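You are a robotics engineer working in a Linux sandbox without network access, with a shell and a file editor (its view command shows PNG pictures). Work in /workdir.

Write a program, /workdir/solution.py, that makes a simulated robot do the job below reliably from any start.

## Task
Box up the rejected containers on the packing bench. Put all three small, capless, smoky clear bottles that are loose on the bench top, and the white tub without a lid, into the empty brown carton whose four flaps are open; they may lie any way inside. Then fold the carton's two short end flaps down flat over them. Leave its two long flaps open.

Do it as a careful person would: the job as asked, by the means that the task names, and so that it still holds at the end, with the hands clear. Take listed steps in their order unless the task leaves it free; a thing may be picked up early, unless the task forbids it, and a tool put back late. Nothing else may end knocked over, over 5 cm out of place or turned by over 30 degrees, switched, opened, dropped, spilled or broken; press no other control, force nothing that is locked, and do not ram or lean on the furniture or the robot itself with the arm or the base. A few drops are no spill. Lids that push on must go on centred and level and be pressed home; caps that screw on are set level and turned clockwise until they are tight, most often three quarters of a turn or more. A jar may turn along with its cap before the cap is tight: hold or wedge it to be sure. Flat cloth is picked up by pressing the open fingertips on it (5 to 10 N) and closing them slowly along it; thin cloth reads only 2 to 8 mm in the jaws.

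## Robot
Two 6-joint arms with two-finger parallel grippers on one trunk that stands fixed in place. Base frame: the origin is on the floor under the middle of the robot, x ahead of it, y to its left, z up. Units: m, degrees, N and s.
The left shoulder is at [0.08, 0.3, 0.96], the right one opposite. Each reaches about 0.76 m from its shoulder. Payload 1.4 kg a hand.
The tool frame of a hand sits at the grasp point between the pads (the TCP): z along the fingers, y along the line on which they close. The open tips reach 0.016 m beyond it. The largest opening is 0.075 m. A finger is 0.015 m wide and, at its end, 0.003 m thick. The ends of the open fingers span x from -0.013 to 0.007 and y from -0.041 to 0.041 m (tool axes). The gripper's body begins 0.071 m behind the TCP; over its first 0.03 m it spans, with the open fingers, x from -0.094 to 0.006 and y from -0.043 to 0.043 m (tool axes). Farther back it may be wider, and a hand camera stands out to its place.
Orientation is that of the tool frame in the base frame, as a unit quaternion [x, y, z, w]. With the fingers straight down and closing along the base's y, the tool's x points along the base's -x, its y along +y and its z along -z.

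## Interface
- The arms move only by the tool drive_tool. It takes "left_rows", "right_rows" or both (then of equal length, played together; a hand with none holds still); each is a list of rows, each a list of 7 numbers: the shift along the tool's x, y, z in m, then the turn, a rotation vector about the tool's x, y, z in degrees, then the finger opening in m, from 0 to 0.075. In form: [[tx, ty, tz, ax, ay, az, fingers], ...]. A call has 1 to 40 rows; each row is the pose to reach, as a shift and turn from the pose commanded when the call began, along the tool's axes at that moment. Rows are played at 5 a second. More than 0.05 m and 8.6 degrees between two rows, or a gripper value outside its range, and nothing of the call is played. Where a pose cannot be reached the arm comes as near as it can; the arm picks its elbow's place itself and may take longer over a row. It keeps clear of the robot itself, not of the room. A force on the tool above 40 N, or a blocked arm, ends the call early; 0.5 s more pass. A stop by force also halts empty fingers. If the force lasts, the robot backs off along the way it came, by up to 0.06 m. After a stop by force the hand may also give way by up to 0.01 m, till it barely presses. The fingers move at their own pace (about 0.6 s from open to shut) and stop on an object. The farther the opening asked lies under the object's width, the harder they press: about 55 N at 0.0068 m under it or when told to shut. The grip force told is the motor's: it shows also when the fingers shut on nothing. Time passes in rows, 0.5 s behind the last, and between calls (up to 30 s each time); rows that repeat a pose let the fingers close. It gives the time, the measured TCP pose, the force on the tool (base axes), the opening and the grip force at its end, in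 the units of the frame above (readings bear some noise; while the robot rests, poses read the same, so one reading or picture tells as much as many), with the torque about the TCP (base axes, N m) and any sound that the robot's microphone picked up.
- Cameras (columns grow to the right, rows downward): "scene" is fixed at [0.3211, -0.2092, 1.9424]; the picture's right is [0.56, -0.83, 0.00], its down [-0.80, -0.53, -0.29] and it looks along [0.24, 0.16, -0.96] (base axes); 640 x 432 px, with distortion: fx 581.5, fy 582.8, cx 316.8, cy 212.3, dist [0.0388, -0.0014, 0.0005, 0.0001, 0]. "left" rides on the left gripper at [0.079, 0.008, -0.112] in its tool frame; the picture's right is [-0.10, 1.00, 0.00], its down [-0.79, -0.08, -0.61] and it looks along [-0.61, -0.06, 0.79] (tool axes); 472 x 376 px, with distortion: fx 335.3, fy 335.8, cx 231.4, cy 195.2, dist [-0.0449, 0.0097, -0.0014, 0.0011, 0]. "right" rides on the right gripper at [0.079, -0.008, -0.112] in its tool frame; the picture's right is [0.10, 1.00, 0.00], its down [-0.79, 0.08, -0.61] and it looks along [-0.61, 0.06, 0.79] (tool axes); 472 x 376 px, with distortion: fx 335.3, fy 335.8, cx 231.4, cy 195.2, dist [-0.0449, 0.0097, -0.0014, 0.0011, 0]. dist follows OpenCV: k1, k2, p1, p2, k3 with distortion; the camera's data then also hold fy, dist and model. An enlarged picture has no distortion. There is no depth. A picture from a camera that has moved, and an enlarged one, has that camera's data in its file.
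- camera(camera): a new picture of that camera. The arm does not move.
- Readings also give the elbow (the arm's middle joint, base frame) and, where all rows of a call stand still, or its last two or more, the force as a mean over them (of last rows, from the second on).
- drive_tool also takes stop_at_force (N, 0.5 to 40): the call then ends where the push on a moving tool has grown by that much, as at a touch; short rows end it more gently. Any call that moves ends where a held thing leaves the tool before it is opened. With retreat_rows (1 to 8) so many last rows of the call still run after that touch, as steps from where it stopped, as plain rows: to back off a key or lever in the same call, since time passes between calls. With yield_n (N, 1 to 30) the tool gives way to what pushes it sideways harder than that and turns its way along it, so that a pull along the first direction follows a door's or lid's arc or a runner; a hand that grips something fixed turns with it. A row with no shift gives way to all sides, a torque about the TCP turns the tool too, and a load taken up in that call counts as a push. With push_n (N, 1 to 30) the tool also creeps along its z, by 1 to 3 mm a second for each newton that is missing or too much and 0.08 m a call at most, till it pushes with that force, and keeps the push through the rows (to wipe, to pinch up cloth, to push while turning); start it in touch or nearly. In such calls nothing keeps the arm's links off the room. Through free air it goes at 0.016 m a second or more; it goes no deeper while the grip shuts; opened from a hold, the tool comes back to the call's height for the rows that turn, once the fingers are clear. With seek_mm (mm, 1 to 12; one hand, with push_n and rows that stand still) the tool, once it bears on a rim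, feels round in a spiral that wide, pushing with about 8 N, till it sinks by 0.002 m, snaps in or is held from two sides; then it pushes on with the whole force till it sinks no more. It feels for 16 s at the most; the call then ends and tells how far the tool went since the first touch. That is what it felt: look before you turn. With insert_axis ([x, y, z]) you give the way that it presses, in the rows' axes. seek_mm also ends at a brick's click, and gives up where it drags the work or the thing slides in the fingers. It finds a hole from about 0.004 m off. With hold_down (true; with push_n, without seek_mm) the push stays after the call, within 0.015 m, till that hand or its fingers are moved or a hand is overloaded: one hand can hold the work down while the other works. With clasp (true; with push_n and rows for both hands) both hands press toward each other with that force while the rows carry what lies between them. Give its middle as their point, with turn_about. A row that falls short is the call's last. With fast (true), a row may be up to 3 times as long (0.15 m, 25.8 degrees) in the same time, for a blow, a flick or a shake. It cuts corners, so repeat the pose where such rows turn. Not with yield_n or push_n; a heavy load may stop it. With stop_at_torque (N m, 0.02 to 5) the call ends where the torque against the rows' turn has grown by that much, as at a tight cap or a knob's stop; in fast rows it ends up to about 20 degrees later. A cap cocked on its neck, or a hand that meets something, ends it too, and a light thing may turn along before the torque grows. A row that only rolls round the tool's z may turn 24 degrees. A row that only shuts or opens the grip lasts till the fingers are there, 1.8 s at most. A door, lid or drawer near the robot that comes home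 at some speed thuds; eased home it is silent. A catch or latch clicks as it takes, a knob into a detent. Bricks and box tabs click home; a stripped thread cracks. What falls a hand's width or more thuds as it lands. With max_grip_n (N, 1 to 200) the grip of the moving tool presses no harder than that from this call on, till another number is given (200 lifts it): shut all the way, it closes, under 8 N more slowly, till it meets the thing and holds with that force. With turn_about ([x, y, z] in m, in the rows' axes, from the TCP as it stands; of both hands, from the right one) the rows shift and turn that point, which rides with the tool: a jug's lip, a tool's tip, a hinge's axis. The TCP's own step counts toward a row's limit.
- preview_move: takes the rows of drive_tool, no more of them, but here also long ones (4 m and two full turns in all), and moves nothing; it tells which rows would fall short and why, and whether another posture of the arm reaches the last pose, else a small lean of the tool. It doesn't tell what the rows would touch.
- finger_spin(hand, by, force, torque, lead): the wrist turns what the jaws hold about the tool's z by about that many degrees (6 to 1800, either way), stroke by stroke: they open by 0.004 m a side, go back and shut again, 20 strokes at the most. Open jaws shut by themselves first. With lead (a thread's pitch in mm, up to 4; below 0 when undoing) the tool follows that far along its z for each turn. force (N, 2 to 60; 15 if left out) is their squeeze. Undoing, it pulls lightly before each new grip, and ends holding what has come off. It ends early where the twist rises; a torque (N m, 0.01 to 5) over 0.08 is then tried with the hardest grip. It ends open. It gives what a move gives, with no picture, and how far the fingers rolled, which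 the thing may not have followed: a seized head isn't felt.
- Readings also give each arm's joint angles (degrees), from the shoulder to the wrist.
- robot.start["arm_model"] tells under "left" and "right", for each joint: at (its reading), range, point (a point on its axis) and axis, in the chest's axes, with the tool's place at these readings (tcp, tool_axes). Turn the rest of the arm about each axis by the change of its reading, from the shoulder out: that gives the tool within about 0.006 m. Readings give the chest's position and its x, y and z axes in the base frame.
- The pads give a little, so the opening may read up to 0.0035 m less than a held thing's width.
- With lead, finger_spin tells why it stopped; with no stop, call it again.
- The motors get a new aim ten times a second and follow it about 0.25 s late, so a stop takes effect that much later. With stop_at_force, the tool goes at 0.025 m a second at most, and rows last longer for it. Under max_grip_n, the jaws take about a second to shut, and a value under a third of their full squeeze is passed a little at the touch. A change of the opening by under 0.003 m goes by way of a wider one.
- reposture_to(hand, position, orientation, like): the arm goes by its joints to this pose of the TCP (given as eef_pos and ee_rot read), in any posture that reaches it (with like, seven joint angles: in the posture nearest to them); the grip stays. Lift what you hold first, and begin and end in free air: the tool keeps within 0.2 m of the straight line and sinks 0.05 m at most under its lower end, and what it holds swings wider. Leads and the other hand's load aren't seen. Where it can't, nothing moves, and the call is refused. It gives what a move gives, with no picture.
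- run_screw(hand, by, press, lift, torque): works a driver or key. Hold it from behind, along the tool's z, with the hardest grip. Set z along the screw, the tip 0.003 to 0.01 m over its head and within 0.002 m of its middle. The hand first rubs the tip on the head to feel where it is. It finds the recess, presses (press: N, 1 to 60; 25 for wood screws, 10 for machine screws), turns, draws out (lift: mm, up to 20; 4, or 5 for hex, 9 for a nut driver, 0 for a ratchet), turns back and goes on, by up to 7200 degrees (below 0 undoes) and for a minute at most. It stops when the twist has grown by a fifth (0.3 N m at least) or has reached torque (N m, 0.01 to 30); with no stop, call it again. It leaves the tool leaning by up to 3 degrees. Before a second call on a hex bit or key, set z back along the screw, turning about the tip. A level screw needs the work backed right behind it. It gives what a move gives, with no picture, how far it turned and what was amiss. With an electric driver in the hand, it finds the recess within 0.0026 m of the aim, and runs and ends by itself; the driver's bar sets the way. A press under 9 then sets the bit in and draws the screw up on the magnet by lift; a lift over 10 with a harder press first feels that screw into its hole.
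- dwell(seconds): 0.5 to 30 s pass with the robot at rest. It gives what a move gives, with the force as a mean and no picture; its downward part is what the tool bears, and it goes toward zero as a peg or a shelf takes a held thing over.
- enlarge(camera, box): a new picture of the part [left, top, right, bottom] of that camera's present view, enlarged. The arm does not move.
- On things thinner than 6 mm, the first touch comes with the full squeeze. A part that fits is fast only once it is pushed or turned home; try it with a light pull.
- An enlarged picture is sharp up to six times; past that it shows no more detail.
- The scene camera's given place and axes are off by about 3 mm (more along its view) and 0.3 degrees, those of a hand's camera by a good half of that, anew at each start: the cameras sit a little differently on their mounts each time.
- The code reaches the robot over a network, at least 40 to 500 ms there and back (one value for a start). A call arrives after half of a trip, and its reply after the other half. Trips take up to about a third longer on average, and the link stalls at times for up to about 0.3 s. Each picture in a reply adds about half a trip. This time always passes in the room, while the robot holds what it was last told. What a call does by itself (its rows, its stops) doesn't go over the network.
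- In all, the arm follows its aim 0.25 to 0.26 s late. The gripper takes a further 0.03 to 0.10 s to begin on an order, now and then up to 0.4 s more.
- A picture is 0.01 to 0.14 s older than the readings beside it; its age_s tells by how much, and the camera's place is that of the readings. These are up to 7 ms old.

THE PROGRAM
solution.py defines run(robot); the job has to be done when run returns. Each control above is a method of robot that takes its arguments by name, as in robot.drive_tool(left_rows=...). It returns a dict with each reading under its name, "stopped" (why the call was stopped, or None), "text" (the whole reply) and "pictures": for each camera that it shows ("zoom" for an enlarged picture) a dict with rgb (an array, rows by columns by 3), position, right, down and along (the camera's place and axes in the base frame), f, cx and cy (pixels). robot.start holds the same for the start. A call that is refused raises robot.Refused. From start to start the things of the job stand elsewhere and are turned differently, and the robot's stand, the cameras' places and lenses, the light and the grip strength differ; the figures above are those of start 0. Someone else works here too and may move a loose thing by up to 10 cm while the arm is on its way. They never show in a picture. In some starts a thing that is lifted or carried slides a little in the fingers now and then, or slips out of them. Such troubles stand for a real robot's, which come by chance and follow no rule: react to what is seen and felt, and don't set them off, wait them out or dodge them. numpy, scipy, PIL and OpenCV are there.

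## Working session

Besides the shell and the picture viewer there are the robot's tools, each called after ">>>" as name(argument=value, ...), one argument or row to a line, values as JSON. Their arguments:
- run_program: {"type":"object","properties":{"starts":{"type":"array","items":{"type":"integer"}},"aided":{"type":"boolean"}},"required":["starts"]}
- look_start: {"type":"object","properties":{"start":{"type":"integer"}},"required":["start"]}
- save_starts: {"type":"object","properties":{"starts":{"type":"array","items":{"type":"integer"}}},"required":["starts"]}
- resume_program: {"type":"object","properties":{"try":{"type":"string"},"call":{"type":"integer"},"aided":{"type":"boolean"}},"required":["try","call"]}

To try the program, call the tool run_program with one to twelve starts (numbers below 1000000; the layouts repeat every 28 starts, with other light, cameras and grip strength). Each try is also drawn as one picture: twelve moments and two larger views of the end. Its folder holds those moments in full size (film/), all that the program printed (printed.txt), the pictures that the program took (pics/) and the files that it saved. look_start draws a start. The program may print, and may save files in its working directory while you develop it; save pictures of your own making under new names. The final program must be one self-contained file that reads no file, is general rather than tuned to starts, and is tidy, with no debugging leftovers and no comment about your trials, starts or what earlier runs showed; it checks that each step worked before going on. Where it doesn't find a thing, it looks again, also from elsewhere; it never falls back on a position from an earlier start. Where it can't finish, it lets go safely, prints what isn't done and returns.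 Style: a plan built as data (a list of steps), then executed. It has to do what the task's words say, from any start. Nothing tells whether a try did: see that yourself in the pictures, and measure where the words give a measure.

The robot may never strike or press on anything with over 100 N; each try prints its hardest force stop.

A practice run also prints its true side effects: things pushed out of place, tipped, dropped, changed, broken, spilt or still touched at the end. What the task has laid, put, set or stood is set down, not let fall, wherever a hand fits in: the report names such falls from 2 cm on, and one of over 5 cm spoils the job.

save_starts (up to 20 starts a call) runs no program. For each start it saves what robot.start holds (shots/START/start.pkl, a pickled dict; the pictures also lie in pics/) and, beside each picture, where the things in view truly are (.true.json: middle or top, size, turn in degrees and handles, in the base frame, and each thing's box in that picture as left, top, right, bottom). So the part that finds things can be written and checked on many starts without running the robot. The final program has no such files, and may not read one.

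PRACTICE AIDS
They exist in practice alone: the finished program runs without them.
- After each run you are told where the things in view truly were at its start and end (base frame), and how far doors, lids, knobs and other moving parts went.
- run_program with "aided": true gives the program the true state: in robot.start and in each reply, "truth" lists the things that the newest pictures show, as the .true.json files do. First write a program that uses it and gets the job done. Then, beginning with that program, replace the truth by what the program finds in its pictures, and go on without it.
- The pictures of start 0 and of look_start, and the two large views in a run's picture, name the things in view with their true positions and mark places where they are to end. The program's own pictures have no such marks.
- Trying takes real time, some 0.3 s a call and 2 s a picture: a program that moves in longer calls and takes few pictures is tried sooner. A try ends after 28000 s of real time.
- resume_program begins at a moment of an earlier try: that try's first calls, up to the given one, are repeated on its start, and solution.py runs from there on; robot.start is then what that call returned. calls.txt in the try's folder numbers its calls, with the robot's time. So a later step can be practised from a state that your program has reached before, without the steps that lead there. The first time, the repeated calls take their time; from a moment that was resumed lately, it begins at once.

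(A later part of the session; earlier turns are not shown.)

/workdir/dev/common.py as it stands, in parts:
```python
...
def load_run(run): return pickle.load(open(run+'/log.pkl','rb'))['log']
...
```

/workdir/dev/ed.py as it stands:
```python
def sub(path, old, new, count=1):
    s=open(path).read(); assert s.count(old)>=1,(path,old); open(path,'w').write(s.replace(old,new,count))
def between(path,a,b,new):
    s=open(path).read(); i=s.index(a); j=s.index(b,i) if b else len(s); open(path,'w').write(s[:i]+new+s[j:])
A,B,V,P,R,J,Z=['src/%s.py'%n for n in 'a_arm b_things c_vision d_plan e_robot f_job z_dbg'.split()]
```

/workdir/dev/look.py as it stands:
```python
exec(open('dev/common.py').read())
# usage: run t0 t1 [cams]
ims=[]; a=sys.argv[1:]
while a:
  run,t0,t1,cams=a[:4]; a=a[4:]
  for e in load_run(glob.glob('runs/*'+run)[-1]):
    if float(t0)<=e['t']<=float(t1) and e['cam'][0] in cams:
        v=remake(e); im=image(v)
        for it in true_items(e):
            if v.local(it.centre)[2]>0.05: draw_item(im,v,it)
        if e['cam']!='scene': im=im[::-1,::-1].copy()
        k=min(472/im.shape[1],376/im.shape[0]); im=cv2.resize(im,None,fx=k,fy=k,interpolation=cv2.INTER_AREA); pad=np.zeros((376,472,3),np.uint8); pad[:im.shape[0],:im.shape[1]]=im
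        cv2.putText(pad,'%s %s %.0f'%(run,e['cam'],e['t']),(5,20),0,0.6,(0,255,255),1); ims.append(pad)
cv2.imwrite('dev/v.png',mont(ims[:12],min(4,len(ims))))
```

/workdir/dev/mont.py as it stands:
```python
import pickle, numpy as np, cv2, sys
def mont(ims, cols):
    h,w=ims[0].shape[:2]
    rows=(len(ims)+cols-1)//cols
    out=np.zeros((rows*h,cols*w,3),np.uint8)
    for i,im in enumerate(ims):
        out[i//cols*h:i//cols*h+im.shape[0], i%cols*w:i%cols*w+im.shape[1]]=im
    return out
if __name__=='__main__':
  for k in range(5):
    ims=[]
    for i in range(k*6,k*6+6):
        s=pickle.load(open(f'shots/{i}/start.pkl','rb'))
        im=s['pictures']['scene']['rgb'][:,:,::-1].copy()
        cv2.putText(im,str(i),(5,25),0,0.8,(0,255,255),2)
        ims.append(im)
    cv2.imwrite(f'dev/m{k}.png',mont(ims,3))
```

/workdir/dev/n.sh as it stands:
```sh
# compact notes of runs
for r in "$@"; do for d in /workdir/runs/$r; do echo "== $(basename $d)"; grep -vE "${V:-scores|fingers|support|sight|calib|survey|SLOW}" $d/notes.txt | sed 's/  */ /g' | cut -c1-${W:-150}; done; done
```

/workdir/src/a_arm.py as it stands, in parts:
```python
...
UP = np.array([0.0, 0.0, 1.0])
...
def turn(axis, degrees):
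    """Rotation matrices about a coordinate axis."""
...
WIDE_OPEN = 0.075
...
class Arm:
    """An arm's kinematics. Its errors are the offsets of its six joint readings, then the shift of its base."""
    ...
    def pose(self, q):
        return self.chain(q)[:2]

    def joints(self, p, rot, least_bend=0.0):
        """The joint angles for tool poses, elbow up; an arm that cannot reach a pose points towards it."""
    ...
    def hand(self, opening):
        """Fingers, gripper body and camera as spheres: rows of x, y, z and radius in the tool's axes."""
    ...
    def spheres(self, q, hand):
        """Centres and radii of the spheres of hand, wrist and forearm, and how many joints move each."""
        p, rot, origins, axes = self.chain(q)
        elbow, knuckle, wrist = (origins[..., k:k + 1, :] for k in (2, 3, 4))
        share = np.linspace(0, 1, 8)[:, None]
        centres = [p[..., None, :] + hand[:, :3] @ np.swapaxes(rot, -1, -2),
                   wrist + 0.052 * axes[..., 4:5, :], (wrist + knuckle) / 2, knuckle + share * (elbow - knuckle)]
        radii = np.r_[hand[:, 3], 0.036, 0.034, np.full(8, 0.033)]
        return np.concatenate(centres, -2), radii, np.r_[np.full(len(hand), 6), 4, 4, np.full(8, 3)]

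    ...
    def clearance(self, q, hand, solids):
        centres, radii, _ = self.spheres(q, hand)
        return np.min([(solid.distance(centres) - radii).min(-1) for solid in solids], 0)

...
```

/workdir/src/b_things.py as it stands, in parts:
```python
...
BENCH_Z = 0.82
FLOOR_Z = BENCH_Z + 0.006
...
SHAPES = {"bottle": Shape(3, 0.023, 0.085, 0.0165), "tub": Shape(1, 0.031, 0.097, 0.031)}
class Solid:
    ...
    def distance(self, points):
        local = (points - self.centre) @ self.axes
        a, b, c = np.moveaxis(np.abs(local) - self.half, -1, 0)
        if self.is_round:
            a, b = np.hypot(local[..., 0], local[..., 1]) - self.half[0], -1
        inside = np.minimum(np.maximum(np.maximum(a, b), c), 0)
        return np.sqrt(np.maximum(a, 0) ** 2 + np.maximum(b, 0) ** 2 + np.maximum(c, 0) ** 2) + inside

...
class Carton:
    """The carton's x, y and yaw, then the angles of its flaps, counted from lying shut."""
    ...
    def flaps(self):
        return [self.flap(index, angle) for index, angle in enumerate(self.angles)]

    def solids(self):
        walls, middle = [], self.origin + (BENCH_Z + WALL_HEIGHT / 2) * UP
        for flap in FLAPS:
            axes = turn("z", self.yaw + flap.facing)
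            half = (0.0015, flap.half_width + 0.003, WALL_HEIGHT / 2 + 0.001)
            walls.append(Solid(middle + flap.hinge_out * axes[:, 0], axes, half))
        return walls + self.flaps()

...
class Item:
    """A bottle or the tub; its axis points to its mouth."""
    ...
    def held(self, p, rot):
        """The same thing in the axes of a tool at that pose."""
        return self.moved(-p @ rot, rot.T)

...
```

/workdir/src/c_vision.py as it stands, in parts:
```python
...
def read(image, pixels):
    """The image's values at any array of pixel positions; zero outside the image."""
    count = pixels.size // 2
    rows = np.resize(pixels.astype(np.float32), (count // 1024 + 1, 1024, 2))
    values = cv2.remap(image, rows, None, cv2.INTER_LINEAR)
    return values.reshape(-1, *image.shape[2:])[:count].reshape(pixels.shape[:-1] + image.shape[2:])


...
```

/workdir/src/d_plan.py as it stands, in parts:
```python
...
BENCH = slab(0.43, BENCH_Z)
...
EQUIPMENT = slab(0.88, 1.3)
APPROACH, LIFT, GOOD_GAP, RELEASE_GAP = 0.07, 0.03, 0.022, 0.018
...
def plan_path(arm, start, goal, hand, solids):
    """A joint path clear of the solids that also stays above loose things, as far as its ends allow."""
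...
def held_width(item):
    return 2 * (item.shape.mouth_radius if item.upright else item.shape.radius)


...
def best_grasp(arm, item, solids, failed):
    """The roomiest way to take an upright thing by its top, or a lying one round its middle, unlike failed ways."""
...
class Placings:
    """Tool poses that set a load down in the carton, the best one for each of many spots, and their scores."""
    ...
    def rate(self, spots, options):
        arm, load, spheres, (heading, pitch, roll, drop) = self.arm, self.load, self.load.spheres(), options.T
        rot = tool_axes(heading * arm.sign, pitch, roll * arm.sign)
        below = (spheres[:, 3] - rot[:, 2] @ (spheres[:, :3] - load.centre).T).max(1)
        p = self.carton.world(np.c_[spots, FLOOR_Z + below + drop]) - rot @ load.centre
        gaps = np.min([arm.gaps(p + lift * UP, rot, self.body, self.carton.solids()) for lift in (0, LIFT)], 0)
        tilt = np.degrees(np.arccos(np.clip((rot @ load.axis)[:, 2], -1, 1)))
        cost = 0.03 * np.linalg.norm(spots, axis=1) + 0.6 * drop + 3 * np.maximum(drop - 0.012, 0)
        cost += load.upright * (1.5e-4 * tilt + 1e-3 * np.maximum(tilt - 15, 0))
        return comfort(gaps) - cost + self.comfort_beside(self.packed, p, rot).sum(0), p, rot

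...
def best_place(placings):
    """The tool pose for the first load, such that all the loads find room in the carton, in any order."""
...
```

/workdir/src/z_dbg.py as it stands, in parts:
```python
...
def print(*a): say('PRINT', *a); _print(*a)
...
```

View /workdir/dev/v.png

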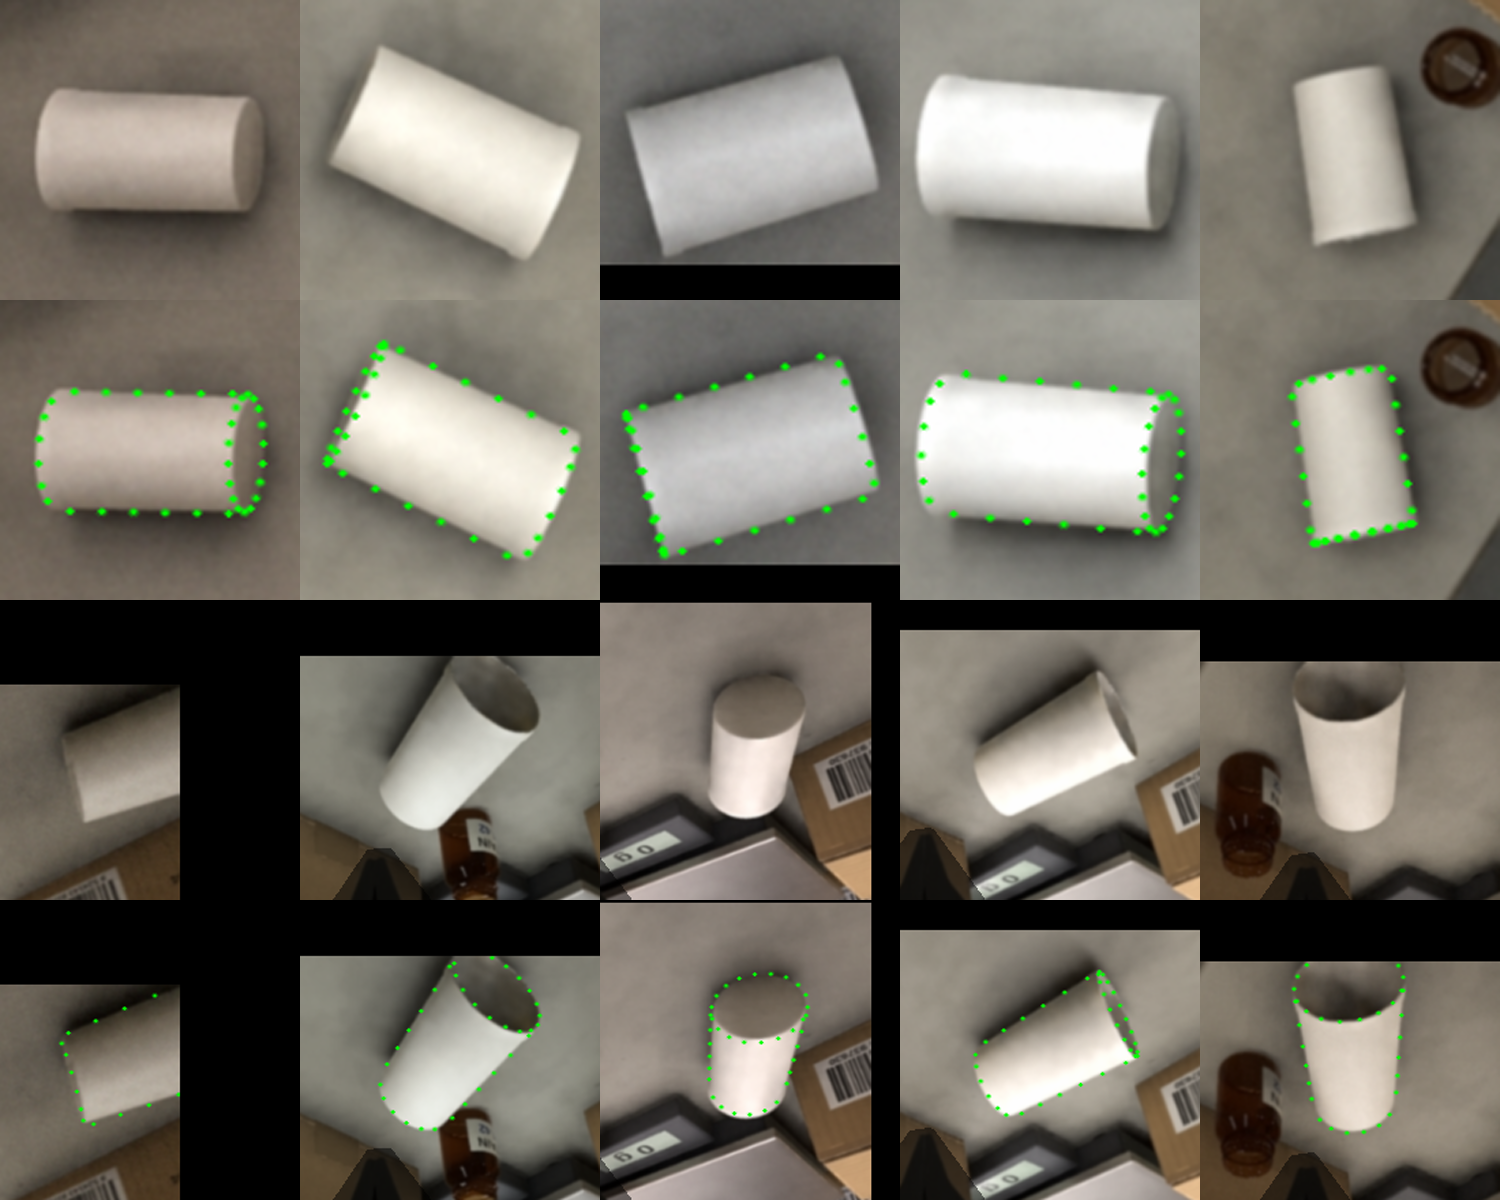

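```bash
cd /workdir; V='support|calib|SLOW|fingers|scores t' W=150 sh dev/n.sh 024_start125 | sed -n '44,75p'; cat > dev/s13.py <<'E'
exec(open('dev/common.py').read())
last=None
for e in load_run('runs/'+sys.argv[1]):
    s=[t['now'] for t in e['truth'] if t['name']=='bench carton second long flap']
    if s and s!=last: print(e['t'],e['cam'],s); last=s
E
python3 dev/s13.py 024_start125; python3 dev/look.py 024_start125 274 283 sr 024_start125 347 349 r
```

```text
 484.4 grasp right b~[605, -330]e[-1, 5, 1] tilt90 -60/40 score -1
 489.9 sight [-0.6 0.4 3.1] 0.56
 492.4 sight [-4.7 3.9 1.5] 0.52
 513.9 released at [-17.2 15.3 863.7] tilt 77 61/53
 517.6 path gap 5
 527.4 carton now [642.4 4.3 0. 101.6 99. 114.7 109. ]
 527.4 scores b0.77 b~0.66 b0.72 b~0.66 b0.44 b~0.66 t0.12 t~0.39
 587.1 survey carton [642.4 4.3] 0.0 e [-7.6 4.3] loose packed b[706, -60]e[-3, 5, 0] b[709, 83]e[-3, 3, 0] b~[638, 29]e[-2, 4, 1] tilt90
 587.1 scores b0.77 b~0.66 b0.71 b~0.66 b0.45 b~0.66 t0.12 t~0.44
 646.7 survey carton [642.4 4.3] 0.0 e [-7.6 4.3] loose packed b[707, -59]e[-2, 6, 0] b[709, 83]e[-3, 3, 0] b~[638, 29]e[-2, 4, 1] tilt90
 646.7 PRINT pack container 4 of 4: no further container is in sight and within reach
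 646.7 scores b0.77 b~0.66 b0.71 b~0.66 b0.45 b~0.66 t0.11 t~0.44
 706.7 survey carton [642.4 4.3] 0.0 e [-7.6 4.3] loose packed b[706, -60]e[-3, 5, 0] b[709, 83]e[-3, 3, 0] b~[638, 29]e[-2, 4, 1] tilt90
 706.7 PRINT pack container 4 of 4: no further container is in sight and within reach
 706.7 scores b0.77 b~0.66 b0.71 b~0.66 b0.45 b~0.66 t0.13 t~0.45
 765.8 survey carton [642.4 4.3] 0.0 e [-7.6 4.3] loose packed b[706, -60]e[-3, 5, 0] b[709, 83]e[-3, 3, 0] b~[638, 29]e[-2, 4, 1] tilt90
 765.8 PRINT pack container 4 of 4: no further container is in sight and within reach
 765.8 scores b0.77 b~0.66 b0.71 b~0.66 b0.45 b~0.66 t0.12 t~0.44
 824.2 survey carton [642.4 4.3] 0.0 e [-7.6 4.3] loose packed b[706, -60]e[-3, 5, 0] b[709, 83]e[-3, 3, 0] b~[638, 29]e[-2, 4, 1] tilt90
 824.2 PRINT pack container 4 of 4: no further container is in sight and within reach
 824.2 scores b0.77 b~0.66 b0.71 b~0.66 b0.45 b~0.66 t0.12 t~0.45
 883.2 survey carton [642.4 4.3] 0.0 e [-7.6 4.3] loose packed b[706, -60]e[-3, 5, 0] b[709, 83]e[-3, 3, 0] b~[638, 29]e[-2, 4, 1] tilt90
 883.2 PRINT pack container 4 of 4: no further container is in sight and within reach
 883.2 scores b0.77 b~0.66 b0.71 b~0.66 b0.44 b~0.66 t0.12 t~0.45
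 942.5 survey carton [642.4 4.3] 0.0 e [-7.6 4.3] loose packed b[706, -60]e[-3, 5, 0] b[709, 83]e[-3, 3, 0] b~[638, 29]e[-2, 4, 1] tilt90
 942.5 PRINT pack container 4 of 4: no further container is in sight and within reach
 942.5 PRINT Not done: pack container 4 of 4; fold the short flaps
 942.5 dwells 2 flaps [('first short flap', 100.0), ('second short flap', 103.0), ('second long flap', 118.8), ('first long flap', 106.0)]
9.8 left [109.0]
540.1 left [118.8]
```

View /workdir/dev/v.png

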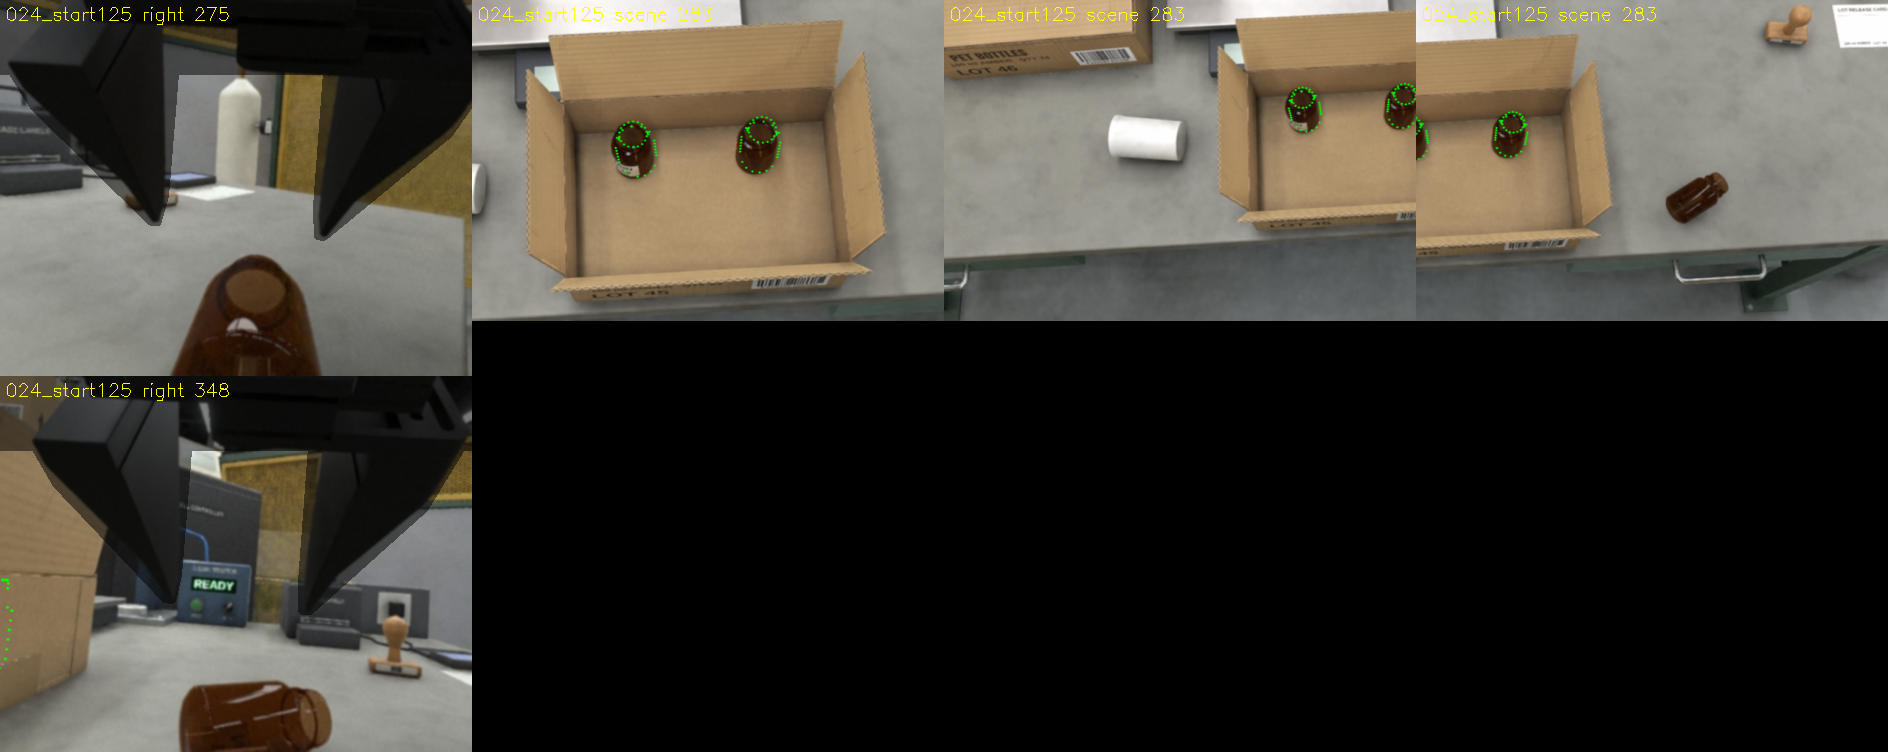

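```bash
cd /workdir; grep calib runs/024_start125/notes.txt; awk '$1>484 && $1<528' runs/024_start125/notes.txt | cut -c1-150; cat > dev/s14.py <<'E'
exec(open('dev/common.py').read())
import re
run='runs/024_start125'; D=pickle.load(open(run+'/log.pkl','rb'))
line=[l for l in open(run+'/notes.txt') if ' calib ' in l][1]; n=[np.array(x.split(),float) for x in re.findall(r'\[([^\]]*)\]',line)]
arm=Arm('right',np.r_[np.radians(n[0]),n[1]/1e3]); c=Carton([e for e in D['log'] if 484<e['t']<493][0]['carton']); print(c.state)
tr=[t for t in D['track'] if t[0]=='right']; k=max(i for i,t in enumerate(tr) if t[4])
for t in tr[k-4:k+4]:
    ce,r,_=arm.spheres(t[1],arm.hand(0.065)); d=c.flaps()[2].distance(ce)-r; p,rot=arm.pose(t[1])
    print(t[4],np.degrees(t[1]),p*1e3,'near flap %.0f sphere %d of %d'%(d.min()*1e3,d.argmin(),len(d)),ce[d.argmin()]*1e3,(ce[d.argmin()]-p)@rot*1e3)
path=plan_path(arm,tr[k+1][1],tr[k+2][1],arm.hand(0.065),c.solids()+[BENCH,EQUIPMENT])
for q in path[:120:6]:
    ce,r,_=arm.spheres(q,arm.hand(0.065)); d=c.flaps()[2].distance(ce)-r; print(np.degrees(q),arm.pose(q)[0]*1e3,'%.0f'%(d.min()*1e3),d.argmin())
E
OMP_NUM_THREADS=1 python3 dev/s14.py
```

```text
  26.3 calib [-0.  -0.2  0.2  0.8 -0.4 -0.7] [-0.   6.8  0.3] [-0.1  0.1 -0.1] [ 2.3  1.5 -3.3] [102.9  99.2 108.8 104.8]
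  48.3 calib [ 0.2 -0.5  0.4  0.7  0.7 -0.8] [ 2.6  0.3 -0.1] [ 0.1 -0.1 -0. ] [-1.1  0.   0.2] [102.5 100.  109.  104.4]
 484.4   scores t0.21 t~0.34
 484.4 survey carton [649.    5.2] 0.0 e [-1.   5.2] loose b~[605, -330]e[-1, 5, 1] tilt90 packed b[706, -60]e[-3, 5, 0] b[709, 83]e[-3, 3, 0]
 484.4 grasp right b~[605, -330]e[-1, 5, 1] tilt90 -60/40 score -1
 489.9   sight [-0.6  0.4  3.1] 0.56
 492.4   sight [-4.7  3.9  1.5] 0.52
 497.3   fingers 0.0 0.0462
 513.9   fingers 0.064 0.0643
 513.9   released at [-17.2  15.3 863.7] tilt 77 61/53
 517.6   path gap 5
 527.4   carton now [642.4   4.3   0.  101.6  99.  114.7 109. ]
 527.4 SLOW best_item 6.1
 527.4   scores b0.77 b~0.66 b0.72 b~0.66 b0.44 b~0.66 t0.12 t~0.39
 527.4 SLOW find_items 8.4
[  0.65   0.01   0.03  97.91  99.64 108.86 104.24]
False [  4.02  52.84  47.6   59.41 -36.01  58.41] [ 598.24 -326.16  850.31] near flap 56 sphere 70 of 81 [ 519.89 -206.47  887.68] [  86.   -8. -120.]
True [  3.95  51.58  43.13  64.82 -35.89  58.7 ] [ 599.36 -326.25  880.07] near flap 46 sphere 70 of 81 [ 521.22 -206.38  917.28] [  86.   -8. -120.]
True [16.93 47.62 19.42 39.3   3.42 -2.11] [ 692.55  -95.3  1126.37] near flap 61 sphere 70 of 81 [ 566.32 -156.15 1079.22] [  86.   -8. -120.]
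True [ 23.35  66.15  19.12  47.28  28.64 -26.07] [634.49  19.47 905.01] near flap 14 sphere 40 of 81 [559.35  -4.46 938.67] [  5.   54.5 -66. ]
True [ 23.57  65.62  28.57  38.9   28.29 -25.68] [631.32  20.06 866.41] near flap 2 sphere 73 of 81 [ 530.32  -93.74 1052.98] [ -59.97   32.06 -230.94]
False [ 23.45  65.53  20.67  46.13  28.27 -25.6 ] [634.07  19.85 903.78] near flap 13 sphere 40 of 81 [558.77  -3.53 937.46] [  5.   54.5 -66. ]
False [-28.97 -20.63 103.51  74.66  11.71 -26.75] [ 270.46 -395.7   999.92] near flap 268 sphere 39 of 81 [ 330.09 -340.26 1080.36] [-89.   54.5 -47. ]
False [ -7.51  37.44  34.44  90.25  20.   -47.77] [ 524.37 -330.81 1010.86] near flap 123 sphere 39 of 81 [ 527.94 -251.07 1092.89] [-89.   54.5 -47. ]
[ 23.45  65.53  20.67  46.13  28.27 -25.6 ] [634.07  19.85 903.78] 13 40
[ 23.77  62.55  20.68  41.83  29.57 -28.23] [645.19  30.9  949.45] 28 70
[ 23.65  58.96  21.14  40.37  30.66 -27.79] [645.62  33.   991.66] 41 70
[ 23.23  55.39  22.23  39.83  31.53 -26.92] [ 642.45   29.36 1025.85] 47 70
[ 22.56  51.87  23.51  39.63  32.12 -26.28] [ 638.86   21.53 1056.46] 52 70
[ 21.51  48.47  24.93  39.77  32.14 -26.27] [ 636.82    7.95 1082.78] 56 70
[ 20.02  45.39  26.8   40.45  31.5  -26.82] [ 636.76  -12.24 1099.65] 60 70
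[ 18.29  42.69  29.22  41.58  30.61 -27.23] [ 636.42  -35.32 1106.25] 62 70
[ 16.53  40.19  31.96  42.92  29.79 -27.28] [ 634.28  -58.39 1107.06] 66 70
[ 14.78  37.75  34.81  44.35  29.02 -27.11] [ 630.35  -80.91 1105.99] 73 70
[ 13.02  35.34  37.67  45.77  28.28 -26.91] [ 625.13 -103.17 1104.3 ] 84 70
[ 11.24  32.92  40.54  47.12  27.55 -26.75] [ 618.8  -125.11 1102.54] 92 34
[  9.45  30.5   43.38  48.41  26.86 -26.62] [ 611.38 -146.61 1100.86] 90 34
[  7.64  28.07  46.21  49.69  26.19 -26.48] [ 602.78 -167.56 1099.14] 86 30
[  5.82  25.66  49.05  50.94  25.53 -26.37] [ 593.09 -187.94 1097.06] 83 27
[  4.01  23.24  51.89  52.19  24.85 -26.28] [ 582.34 -207.67 1094.65] 81 23
[  2.19  20.82  54.72  53.43  24.17 -26.23] [ 570.58 -226.7  1092.1 ] 82 23
[  0.36  18.4   57.54  54.66  23.49 -26.17] [ 557.84 -244.94 1089.33] 86 23
[ -1.48  15.99  60.36  55.89  22.81 -26.11] [ 544.16 -262.34 1086.14] 94 23
[ -3.3   13.58  63.2   57.12  22.12 -26.08] [ 529.62 -278.8  1082.57] 105 23
```

```bash
cd /workdir; cat dev/t3.py; cat > dev/p5.py <<'E'
exec(open('dev/common.py').read())
# planned carton gap and drop for single lying loads
def stats(arm,load,c,p,rot):
    body=np.r_[arm.hand(min(held_width(load)+RELEASE_GAP,WIDE_OPEN)),load.spheres()]
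    s=load.spheres(); drop=((p+s[:,:3]@rot.T)[:,2]-s[:,3]).min()-FLOOR_Z
    q=arm.joints(p,rot); return min(arm.clearance(q,body,c.solids()),arm.clearance(arm.joints(p+LIFT*UP,rot),body,c.solids()))*1e3,drop*1e3
arm=Arm('right')
for kind in SHAPES:
  for cx,cy in ((0.56,0),(0.6,0),(0.6,0.08),(0.65,0)):
    c=Carton([cx,cy,0,102,102,109,106]); row=[]
    packed=[Item('bottle',[cx+0.05,cy+y,0.868]) for y in (-0.07,0.07)]
    for hd in range(0,180,30):
        it=Item(kind,[0.62,cy-0.32,BENCH_Z+SHAPES[kind].radius],turn('z',hd)[:,0],False)
        g=best_grasp(arm,it,c.solids(),[]); load=it.held(g.p,g.rot)
        p,rot=best_place([Placings(arm,load,c,packed)]); row.append('%3.0f/%-3.0f'%stats(arm,load,c,p,rot))
    print(kind,cx,cy,*row)
E
OMP_NUM_THREADS=1 python3 dev/p5.py
```

```text
exec(open('dev/common.py').read())
def hp(R):
    z=R[:,2]; return '%d/%d'%(round(float(bearing(z))),round(np.degrees(np.arccos(-z[2]))))
mode=sys.argv[1]
E={'0':np.zeros(9),'-':np.r_[np.radians([0,0,0,-3,0,0]),-0.016,0,0.001],'+':np.r_[np.radians([0,0,0,3.3,0,0]),0.012,0,0]}[mode]
ARMS={s:Arm(s,E) for s in SIDES}
for i in map(int,sys.argv[2:]):
  C,loose=from_truth(load_layout(i)); packed=[]; t=time.time(); out=''
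  try:
    while loose:
        side=lambda it:"left" if C.local(it.centre)[1]>0 else "right"
        S=lambda it:C.solids()+[k.solid(-0.005*(k in packed)) for k in loose+packed if k is not it]+[slab(max(0.76,it.centre[0]+0.06),0.935)]
        G=sorted([best_grasp(ARMS[side(it)],it,S(it),[]) for it in loose],key=lambda g:-g.score)
        g=G[0]; it=g.item; a=ARMS[side(it)]; park=a.joints(np.array([0.27,0.4*a.sign,1.0]),tool_axes(0,25))
        P=[Placings(ARMS[side(k.item)],k.item.held(k.p,k.rot),C,packed) for k in G]
        op=min(0.075,held_width(it)+0.018); load=P[0].load; p,R=best_place(P)
        gap=a.clearance(a.joints(p,R),P[0].body,C.solids()); gap2=a.clearance(a.joints(p,R),P[0].body,[k.solid() for k in packed]+[slab(2,0)])
        c=p+R@load.centre; drop=a.lowest(a.joints(p,R),load.spheres())-FLOOR_Z; c[2]=FLOOR_Z+it.shape.length/2
        gg=a.clearance(a.joints(g.p,g.rot),a.hand(g.opening),S(it))
        out+='|%s%s %2d>%2d/%2d d%d t%d'%(a.side[0],it.kind[0],min(gg*1e3,99),gap*1e3,min(gap2*1e3,99),drop*1e3,np.degrees(np.arccos((R@load.axis)[2])))
        el=9
        for q0,q1,H,ob in((a.joints(g.p+LIFT*UP,g.rot),a.joints(p+LIFT*UP,R),np.r_[a.hand(held_width(it)),load.spheres()],[]),(a.joints(p+LIFT*UP,R),park,a.hand(op),[Item(it.kind,c).solid(-0.005)])):
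            path=plan_path(a,q0,q1,H,S(it)[:-1]+[BENCH]+ob); out+=' %d'%(1e3*a.clearance(path,H,C.solids()).min()); el=min(el,path[:,2].min())
        out+=' e%d'%np.degrees(el); loose.remove(it); packed.append(Item(it.kind,c))
    for a in ARMS.values():
        q=folding_path(a,C); out+=' F%d e%d'%(1e3*a.clearance(q,a.hand(0),C.flaps()[2:]).min(),np.degrees(q[:,2].min()))
  except Setback as e: out+=str(e)
  print(mode,i,out.replace(', ',','),'%.0fs'%(time.time()-t),flush=True)
bottle 0.56 0  22/0    22/0    22/0    22/0    23/0    22/0  
bottle 0.6 0  18/2    18/2    20/6    19/6    17/0    18/2  
bottle 0.6 0.08   9/9     9/9     9/13    5/7     9/12    9/9  
bottle 0.65 0   5/12    5/12    5/13    5/16    4/9     5/12 
tub 0.56 0  20/0    20/0    21/0    21/0    20/0    20/0  
tub 0.6 0  15/0    15/0    18/0    12/0    13/0    15/0  
tub 0.6 0.08  11/12   11/12    6/5     9/12   10/0     6/1  
tub 0.65 0   9/3     9/3     4/3     9/3     4/2     9/3  
```

```bash
cd /workdir; export OMP_NUM_THREADS=1; (python3 dev/t3.py 0 $(seq 0 13) > /tmp/a0.txt & python3 dev/t3.py 0 $(seq 14 27) > /tmp/a1.txt; wait); cat /tmp/a0.txt /tmp/a1.txt
```

```text
0 0 |lt 99>10/99 d3 t4 10 12 e24|rb 87>22/15 d0 t11 31 27 e37|lb 23>22/15 d6 t5 23 23 e25|rb 24>22/11 d0 t4 22 22 e25 F34 e29 F51 e31 12s
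0 1 |lb 39>21/99 d0 t0 23 23 e43|rb 64>23/23 d0 t2 24 24 e41|rb 36>23/18 d0 t5 27 27 e26|lt 63>21/ 7 d1 t13 29 29 e39 F48 e54 F48 e46 10s
0 2 |rb 24>22/99 d0 t0 23 23 e47|rb 99>21/20 d0 t1 22 22 e35|lt 48>19/19 d0 t4 21 21 e28|lb 37>22/ 1 d5 t0 22 22 e25 F32 e29 F51 e33 11s
0 3 |rb 99>20/99 d0 t3 28 26 e28|lb 81>21/25 d0 t0 23 23 e46|lt 61>21/ 5 d1 t13 29 29 e39|rb 22>22/ 2 d0 t4 30 29 e26 F57 e30 F32 e38 11s
0 4 |lb 60>20/99 d6 t5 20 20 e27|rb 99>15/18 d0 t5 29 25 e28|lt 79>19/ 5 d1 t5 21 22 e25|rb 23>12/ 9 d0 t5 12 12 e28 F37 e37 F34 e28 10s
0 5 |rb 89>21/99 d0 t1 31 24 e27|rb 30>24/ 9 d0 t9 33 33 e26|lb 99>23/25 d0 t6 24 24 e27|lt 38>19/ 5 d0 t5 22 25 e30 F32 e40 F32 e40 10s
0 6 |lt 56>19/99 d0 t5 25 25 e36|lb 39>19/14 d0 t14 35 32 e27|rb 71>23/ 9 d0 t7 31 27 e28|rb 11>21/14 d0 t10 16 31 e25 F32 e40 F32 e40 11s
0 7 |lb 73>22/99 d0 t1 30 23 e32|lt 56>24/27 d0 t9 31 31 e33|rb 63>22/ 9 d0 t0 30 23 e30|rb 26>22/13 d0 t7 36 30 e27 F50 e31 F52 e41 11s
0 8 |rb 29>23/99 d0 t0 23 23 e45|lt 99> 9/30 d0 t0 10 13 e33|lb 22>23/11 d0 t2 24 24 e40|rb 11>20/13 d0 t3 14 20 e36 F44 e29 F50 e54 12s
0 9 |lt 99>23/99 d0 t10 29 29 e32|rb 47>20/ 9 d1 t1 30 23 e25|rb 99>22/10 d0 t11 35 30 e28|lb 23>21/ 6 d1 t10 22 22 e27 F43 e27 F50 e30 12s
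0 10 |rb 99>23/99 d0 t0 31 23 e39|rb 41>23/13 d0 t10 37 31 e34|lt 84>22/16 d0 t8 28 28 e27|lb 38>23/13 d3 t11 35 31 e27 F45 e27 F64 e36 12s
0 11 |lt 58>19/99 d0 t5 25 25 e34|rb 69>23/ 9 d0 t9 30 29 e28|rb 55>21/13 d0 t8 32 32 e27|lb 22>23/11 d7 t6 20 33 e27 F32 e40 F32 e40 12s
0 12 |lb 28>25/99 d0 t9 31 30 e29|lt 99>10/ 7 d0 t1 10 11 e23|rb 78>23/18 d0 t1 24 24 e26|rb 22>23/ 8 d0 t3 24 24 e28 F48 e27 F29 e31 12s
0 13 |rb 66>10/99 d6 t11 10 10 e26|rb 38>12/40 d1 t5 23 23 e23|lb 38>10/ 3 d1 t1 22 20 e22|lt 22>15/ 9 d5 t3 17 17 e24 F22 e31 F22 e31 9s
0 14 |lt 99>20/99 d0 t4 25 25 e28|rb 53>22/15 d0 t2 31 30 e36|rb 69>22/16 d0 t3 29 22 e28|lb 23>19/ 7 d0 t9 26 30 e25 F43 e26 F54 e36 13s
0 15 |rb 82>15/99 d0 t9 20 20 e24|rb 99>21/14 d0 t5 21 21 e28|lt 20>14/ 6 d0 t13 20 20 e22|lb 25>25/12 d0 t6 28 28 e28 F48 e38 F39 e35 11s
0 16 |lt 69>17/99 d0 t0 21 21 e25|lb 99>16/12 d6 t11 16 16 e29|rb 27>22/12 d0 t5 30 28 e37|rb 99>23/12 d0 t10 40 31 e30 F30 e33 F50 e44 13s
0 17 |lb 38>24/99 d0 t11 42 33 e28|rb 23>22/30 d0 t5 23 23 e27|lt 23>22/ 3 d0 t9 22 27 e39|rb 17>22/12 d0 t11 20 32 e25 F32 e40 F32 e40 11s
0 18 |rb 43>22/99 d0 t1 28 28 e27|rb 99>22/24 d0 t2 25 25 e29|lt 46>19/15 d3 t9 26 26 e26|lb 26>20/ 8 d0 t11 27 27 e25 F48 e37 F30 e34 12s
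0 19 |rb 36>12/99 d1 t5 23 23 e23|rb 55>10/33 d6 t11 10 10 e25|lt 99>18/-1 d3 t6 19 20 e25|lb 23> 9/13 d0 t4 10 10 e24 F22 e31 F22 e31 10s
0 20 |rb 35>22/99 d0 t3 27 27 e47|rb 58>23/26 d0 t9 33 28 e27|lt 28>20/ 9 d0 t7 22 23 e37|lb 26>21/ 5 d0 t8 30 29 e25 F31 e32 F49 e37 11s
0 21 |lt 99>18/99 d2 t10 24 24 e29|rb 68>21/ 8 d1 t12 29 29 e25|rb 23>21/ 8 d2 t4 31 30 e26|lb 22>21/11 d1 t8 21 21 e36 F49 e28 F47 e31 12s
0 22 |rb 35>21/99 d0 t1 31 24 e27|lb 34>20/47 d0 t11 35 31 e26|lt 99>19/ 5 d0 t5 25 25 e34|rb 99>25/ 9 d0 t9 39 32 e29 F32 e40 F32 e40 11s
0 23 |lb 29>13/99 d0 t3 14 14 e23|lt 47> 9/23 d5 t7 9 13 e21|rb 61>12/10 d1 t5 23 23 e23|rb 12> 9/28 d7 t15 9 9 e24 F22 e31 F22 e31 10s
0 24 |rb 99>12/99 d0 t4 12 12 e25|rb 41>10/20 d2 t8 10 10 e25|lt 34>10/ 9 d1 t2 10 13 e23|lb 38>13/24 d2 t8 26 22 e23 F18 e29 F36 e34 9s
0 25 |rb 86>22/99 d1 t5 33 33 e27|rb 98>23/16 d0 t3 32 26 e26|lt 17>18/13 d2 t7 25 25 e25|lb 38>21/ 9 d0 t7 30 30 e25 F32 e40 F32 e40 10s
0 26 |lt 34>10/99 d1 t3 10 12 e25|lb 33>21/ 6 d0 t4 27 27 e26|rb 73>18/10 d0 t9 18 18 e25|rb 41>12/11 d3 t6 26 25 e23 F31 e26 F32 e30 11s
0 27 |rb 46>22/99 d0 t0 23 23 e41|lt 59>19/19 d0 t4 21 21 e28|lb 22>16/ 9 d8 t6 27 27 e25|rb 19>22/16 d0 t8 21 26 e25 F32 e29 F51 e33 11s
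```

```bash
cd /workdir; export OMP_NUM_THREADS=1; cat > /tmp/e.py <<'E'
exec(open('dev/ed.py').read())
sub(P,"0.6 * drop + 3 * np.maximum(drop - 0.012, 0)","0.6 * drop + np.maximum(drop - 0.012, 0)")
sub(A,"radii = np.r_[hand[:, 3], 0.036, 0.034, np.full(8, 0.033)]","radii = np.r_[hand[:, 3], 0.038, 0.038, 0.04, np.full(7, 0.035)]")
E
python3 /tmp/e.py; python3 dev/p5.py;  (python3 dev/t3.py 0 0 2 4 8 12 13 15 > /tmp/a0.txt & python3 dev/t3.py 0 16 19 23 24 26 27 > /tmp/a1.txt; wait); cat /tmp/a0.txt /tmp/a1.txt
```

```text
bottle 0.56 0  22/0    22/0    22/0    22/0    23/0    22/0  
bottle 0.6 0  16/-0   16/-0   19/6    13/0    16/0    16/-0 
bottle 0.6 0.08   6/15    6/15    5/14    8/19    7/10    6/15 
bottle 0.65 0   6/23    6/23    3/21    8/28    8/31    6/23 
tub 0.56 0  20/0    20/0    21/0    21/0    20/0    20/0  
tub 0.6 0  17/4    17/4    19/1    12/0    14/0    17/4  
tub 0.6 0.08   7/4     7/4     6/5     7/3    10/12    7/5  
tub 0.65 0   3/11    3/11    4/18    5/3     4/13    3/11 
0 0 |lt 99>10/99 d3 t4 10 12 e24|rb 87>22/16 d0 t2 32 32 e45|lb 23>18/10 d4 t7 21 21 e25|rb 24>21/12 d0 t2 22 22 e25 F34 e29 F51 e31 13s
0 2 |rb 24>24/99 d0 t2 25 25 e44|rb 99>25/20 d0 t3 28 28 e28|lt 48>18/15 d0 t2 22 22 e27|lb 37>18/ 3 d3 t8 33 27 e25 F32 e29 F51 e33 11s
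0 4 |lb 60>20/99 d6 t5 20 20 e27|rb 99>16/18 d0 t3 24 24 e24|lt 79>19/ 8 d5 t3 22 22 e25|rb 23>11/ 3 d6 t5 15 13 e27 F37 e37 F34 e28 10s
0 8 |rb 29>23/99 d0 t7 25 25 e30|lt 99>23/ 9 d0 t4 27 27 e39|lb 22>12/ 5 d0 t11 14 14 e36|rb 11>28/12 d0 t6 14 34 e31 F44 e29 F50 e54 13s
0 12 |lb 28>21/99 d0 t3 30 29 e26|lt 99>18/ 6 d0 t0 19 19 e30|rb 78>20/ 6 d0 t14 31 28 e25|rb 22>20/ 8 d0 t1 21 21 e26 F48 e27 F29 e31 12s
0 13 |rb 66> 6/99 d3 t5 22 16 e22|rb 38>10/58 d11 t5 11 11 e24|lb 38>10/16 d4 t7 11 11 e21|lt 22>15/12 d4 t3 16 16 e25 F22 e31 F22 e31 9s
0 15 |rb 82>12/99 d0 t4 14 13 e25|rb 99>22/47 d7 t13 31 30 e26|lt 20>18/13 d0 t4 22 22 e46|lb 25>22/12 d0 t10 35 30 e27 F48 e38 F39 e35 11s
0 16 |lt 69>17/99 d0 t1 20 20 e29|lb 99>12/13 d5 t3 14 14 e24|rb 27>22/15 d0 t11 23 24 e54|rb 99>32/ 5 d0 t0 33 33 e35 F30 e33 F50 e44 13s
0 19 |rb 36> 6/99 d3 t5 22 16 e22|rb 55>10/58 d11 t5 11 11 e24|lt 99>15/12 d3 t4 17 17 e25|lb 23>12/12 d9 t4 13 13 e22 F22 e31 F22 e31 10s
0 23 |lb 29>10/99 d1 t5 16 16 e21|lt 47>14/22 d10 t6 17 17 e25|rb 61>10/ 9 d6 t7 17 17 e22|rb 12> 8/27 d11 t13 9 9 e24 F22 e31 F22 e31 10s
0 24 |rb 99> 9/99 d5 t4 15 15 e24|rb 41>10/41 d5 t6 10 10 e21|lt 34>19/21 d9 t4 22 22 e25|lb 38>14/17 d7 t10 25 22 e24 F18 e29 F36 e34 11s
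0 26 |lt 34>10/99 d1 t3 10 12 e25|lb 33>19/ 7 d0 t5 27 27 e25|rb 73>11/10 d6 t1 12 12 e25|rb 41>17/15 d0 t9 32 27 e24 F31 e26 F32 e30 11s
0 27 |rb 46>22/99 d0 t0 29 29 e37|lt 59>10/20 d3 t3 10 11 e26|lb 22>21/ 7 d0 t4 26 26 e27|rb 19>20/12 d0 t1 20 20 e27 F32 e29 F51 e33 11s
```

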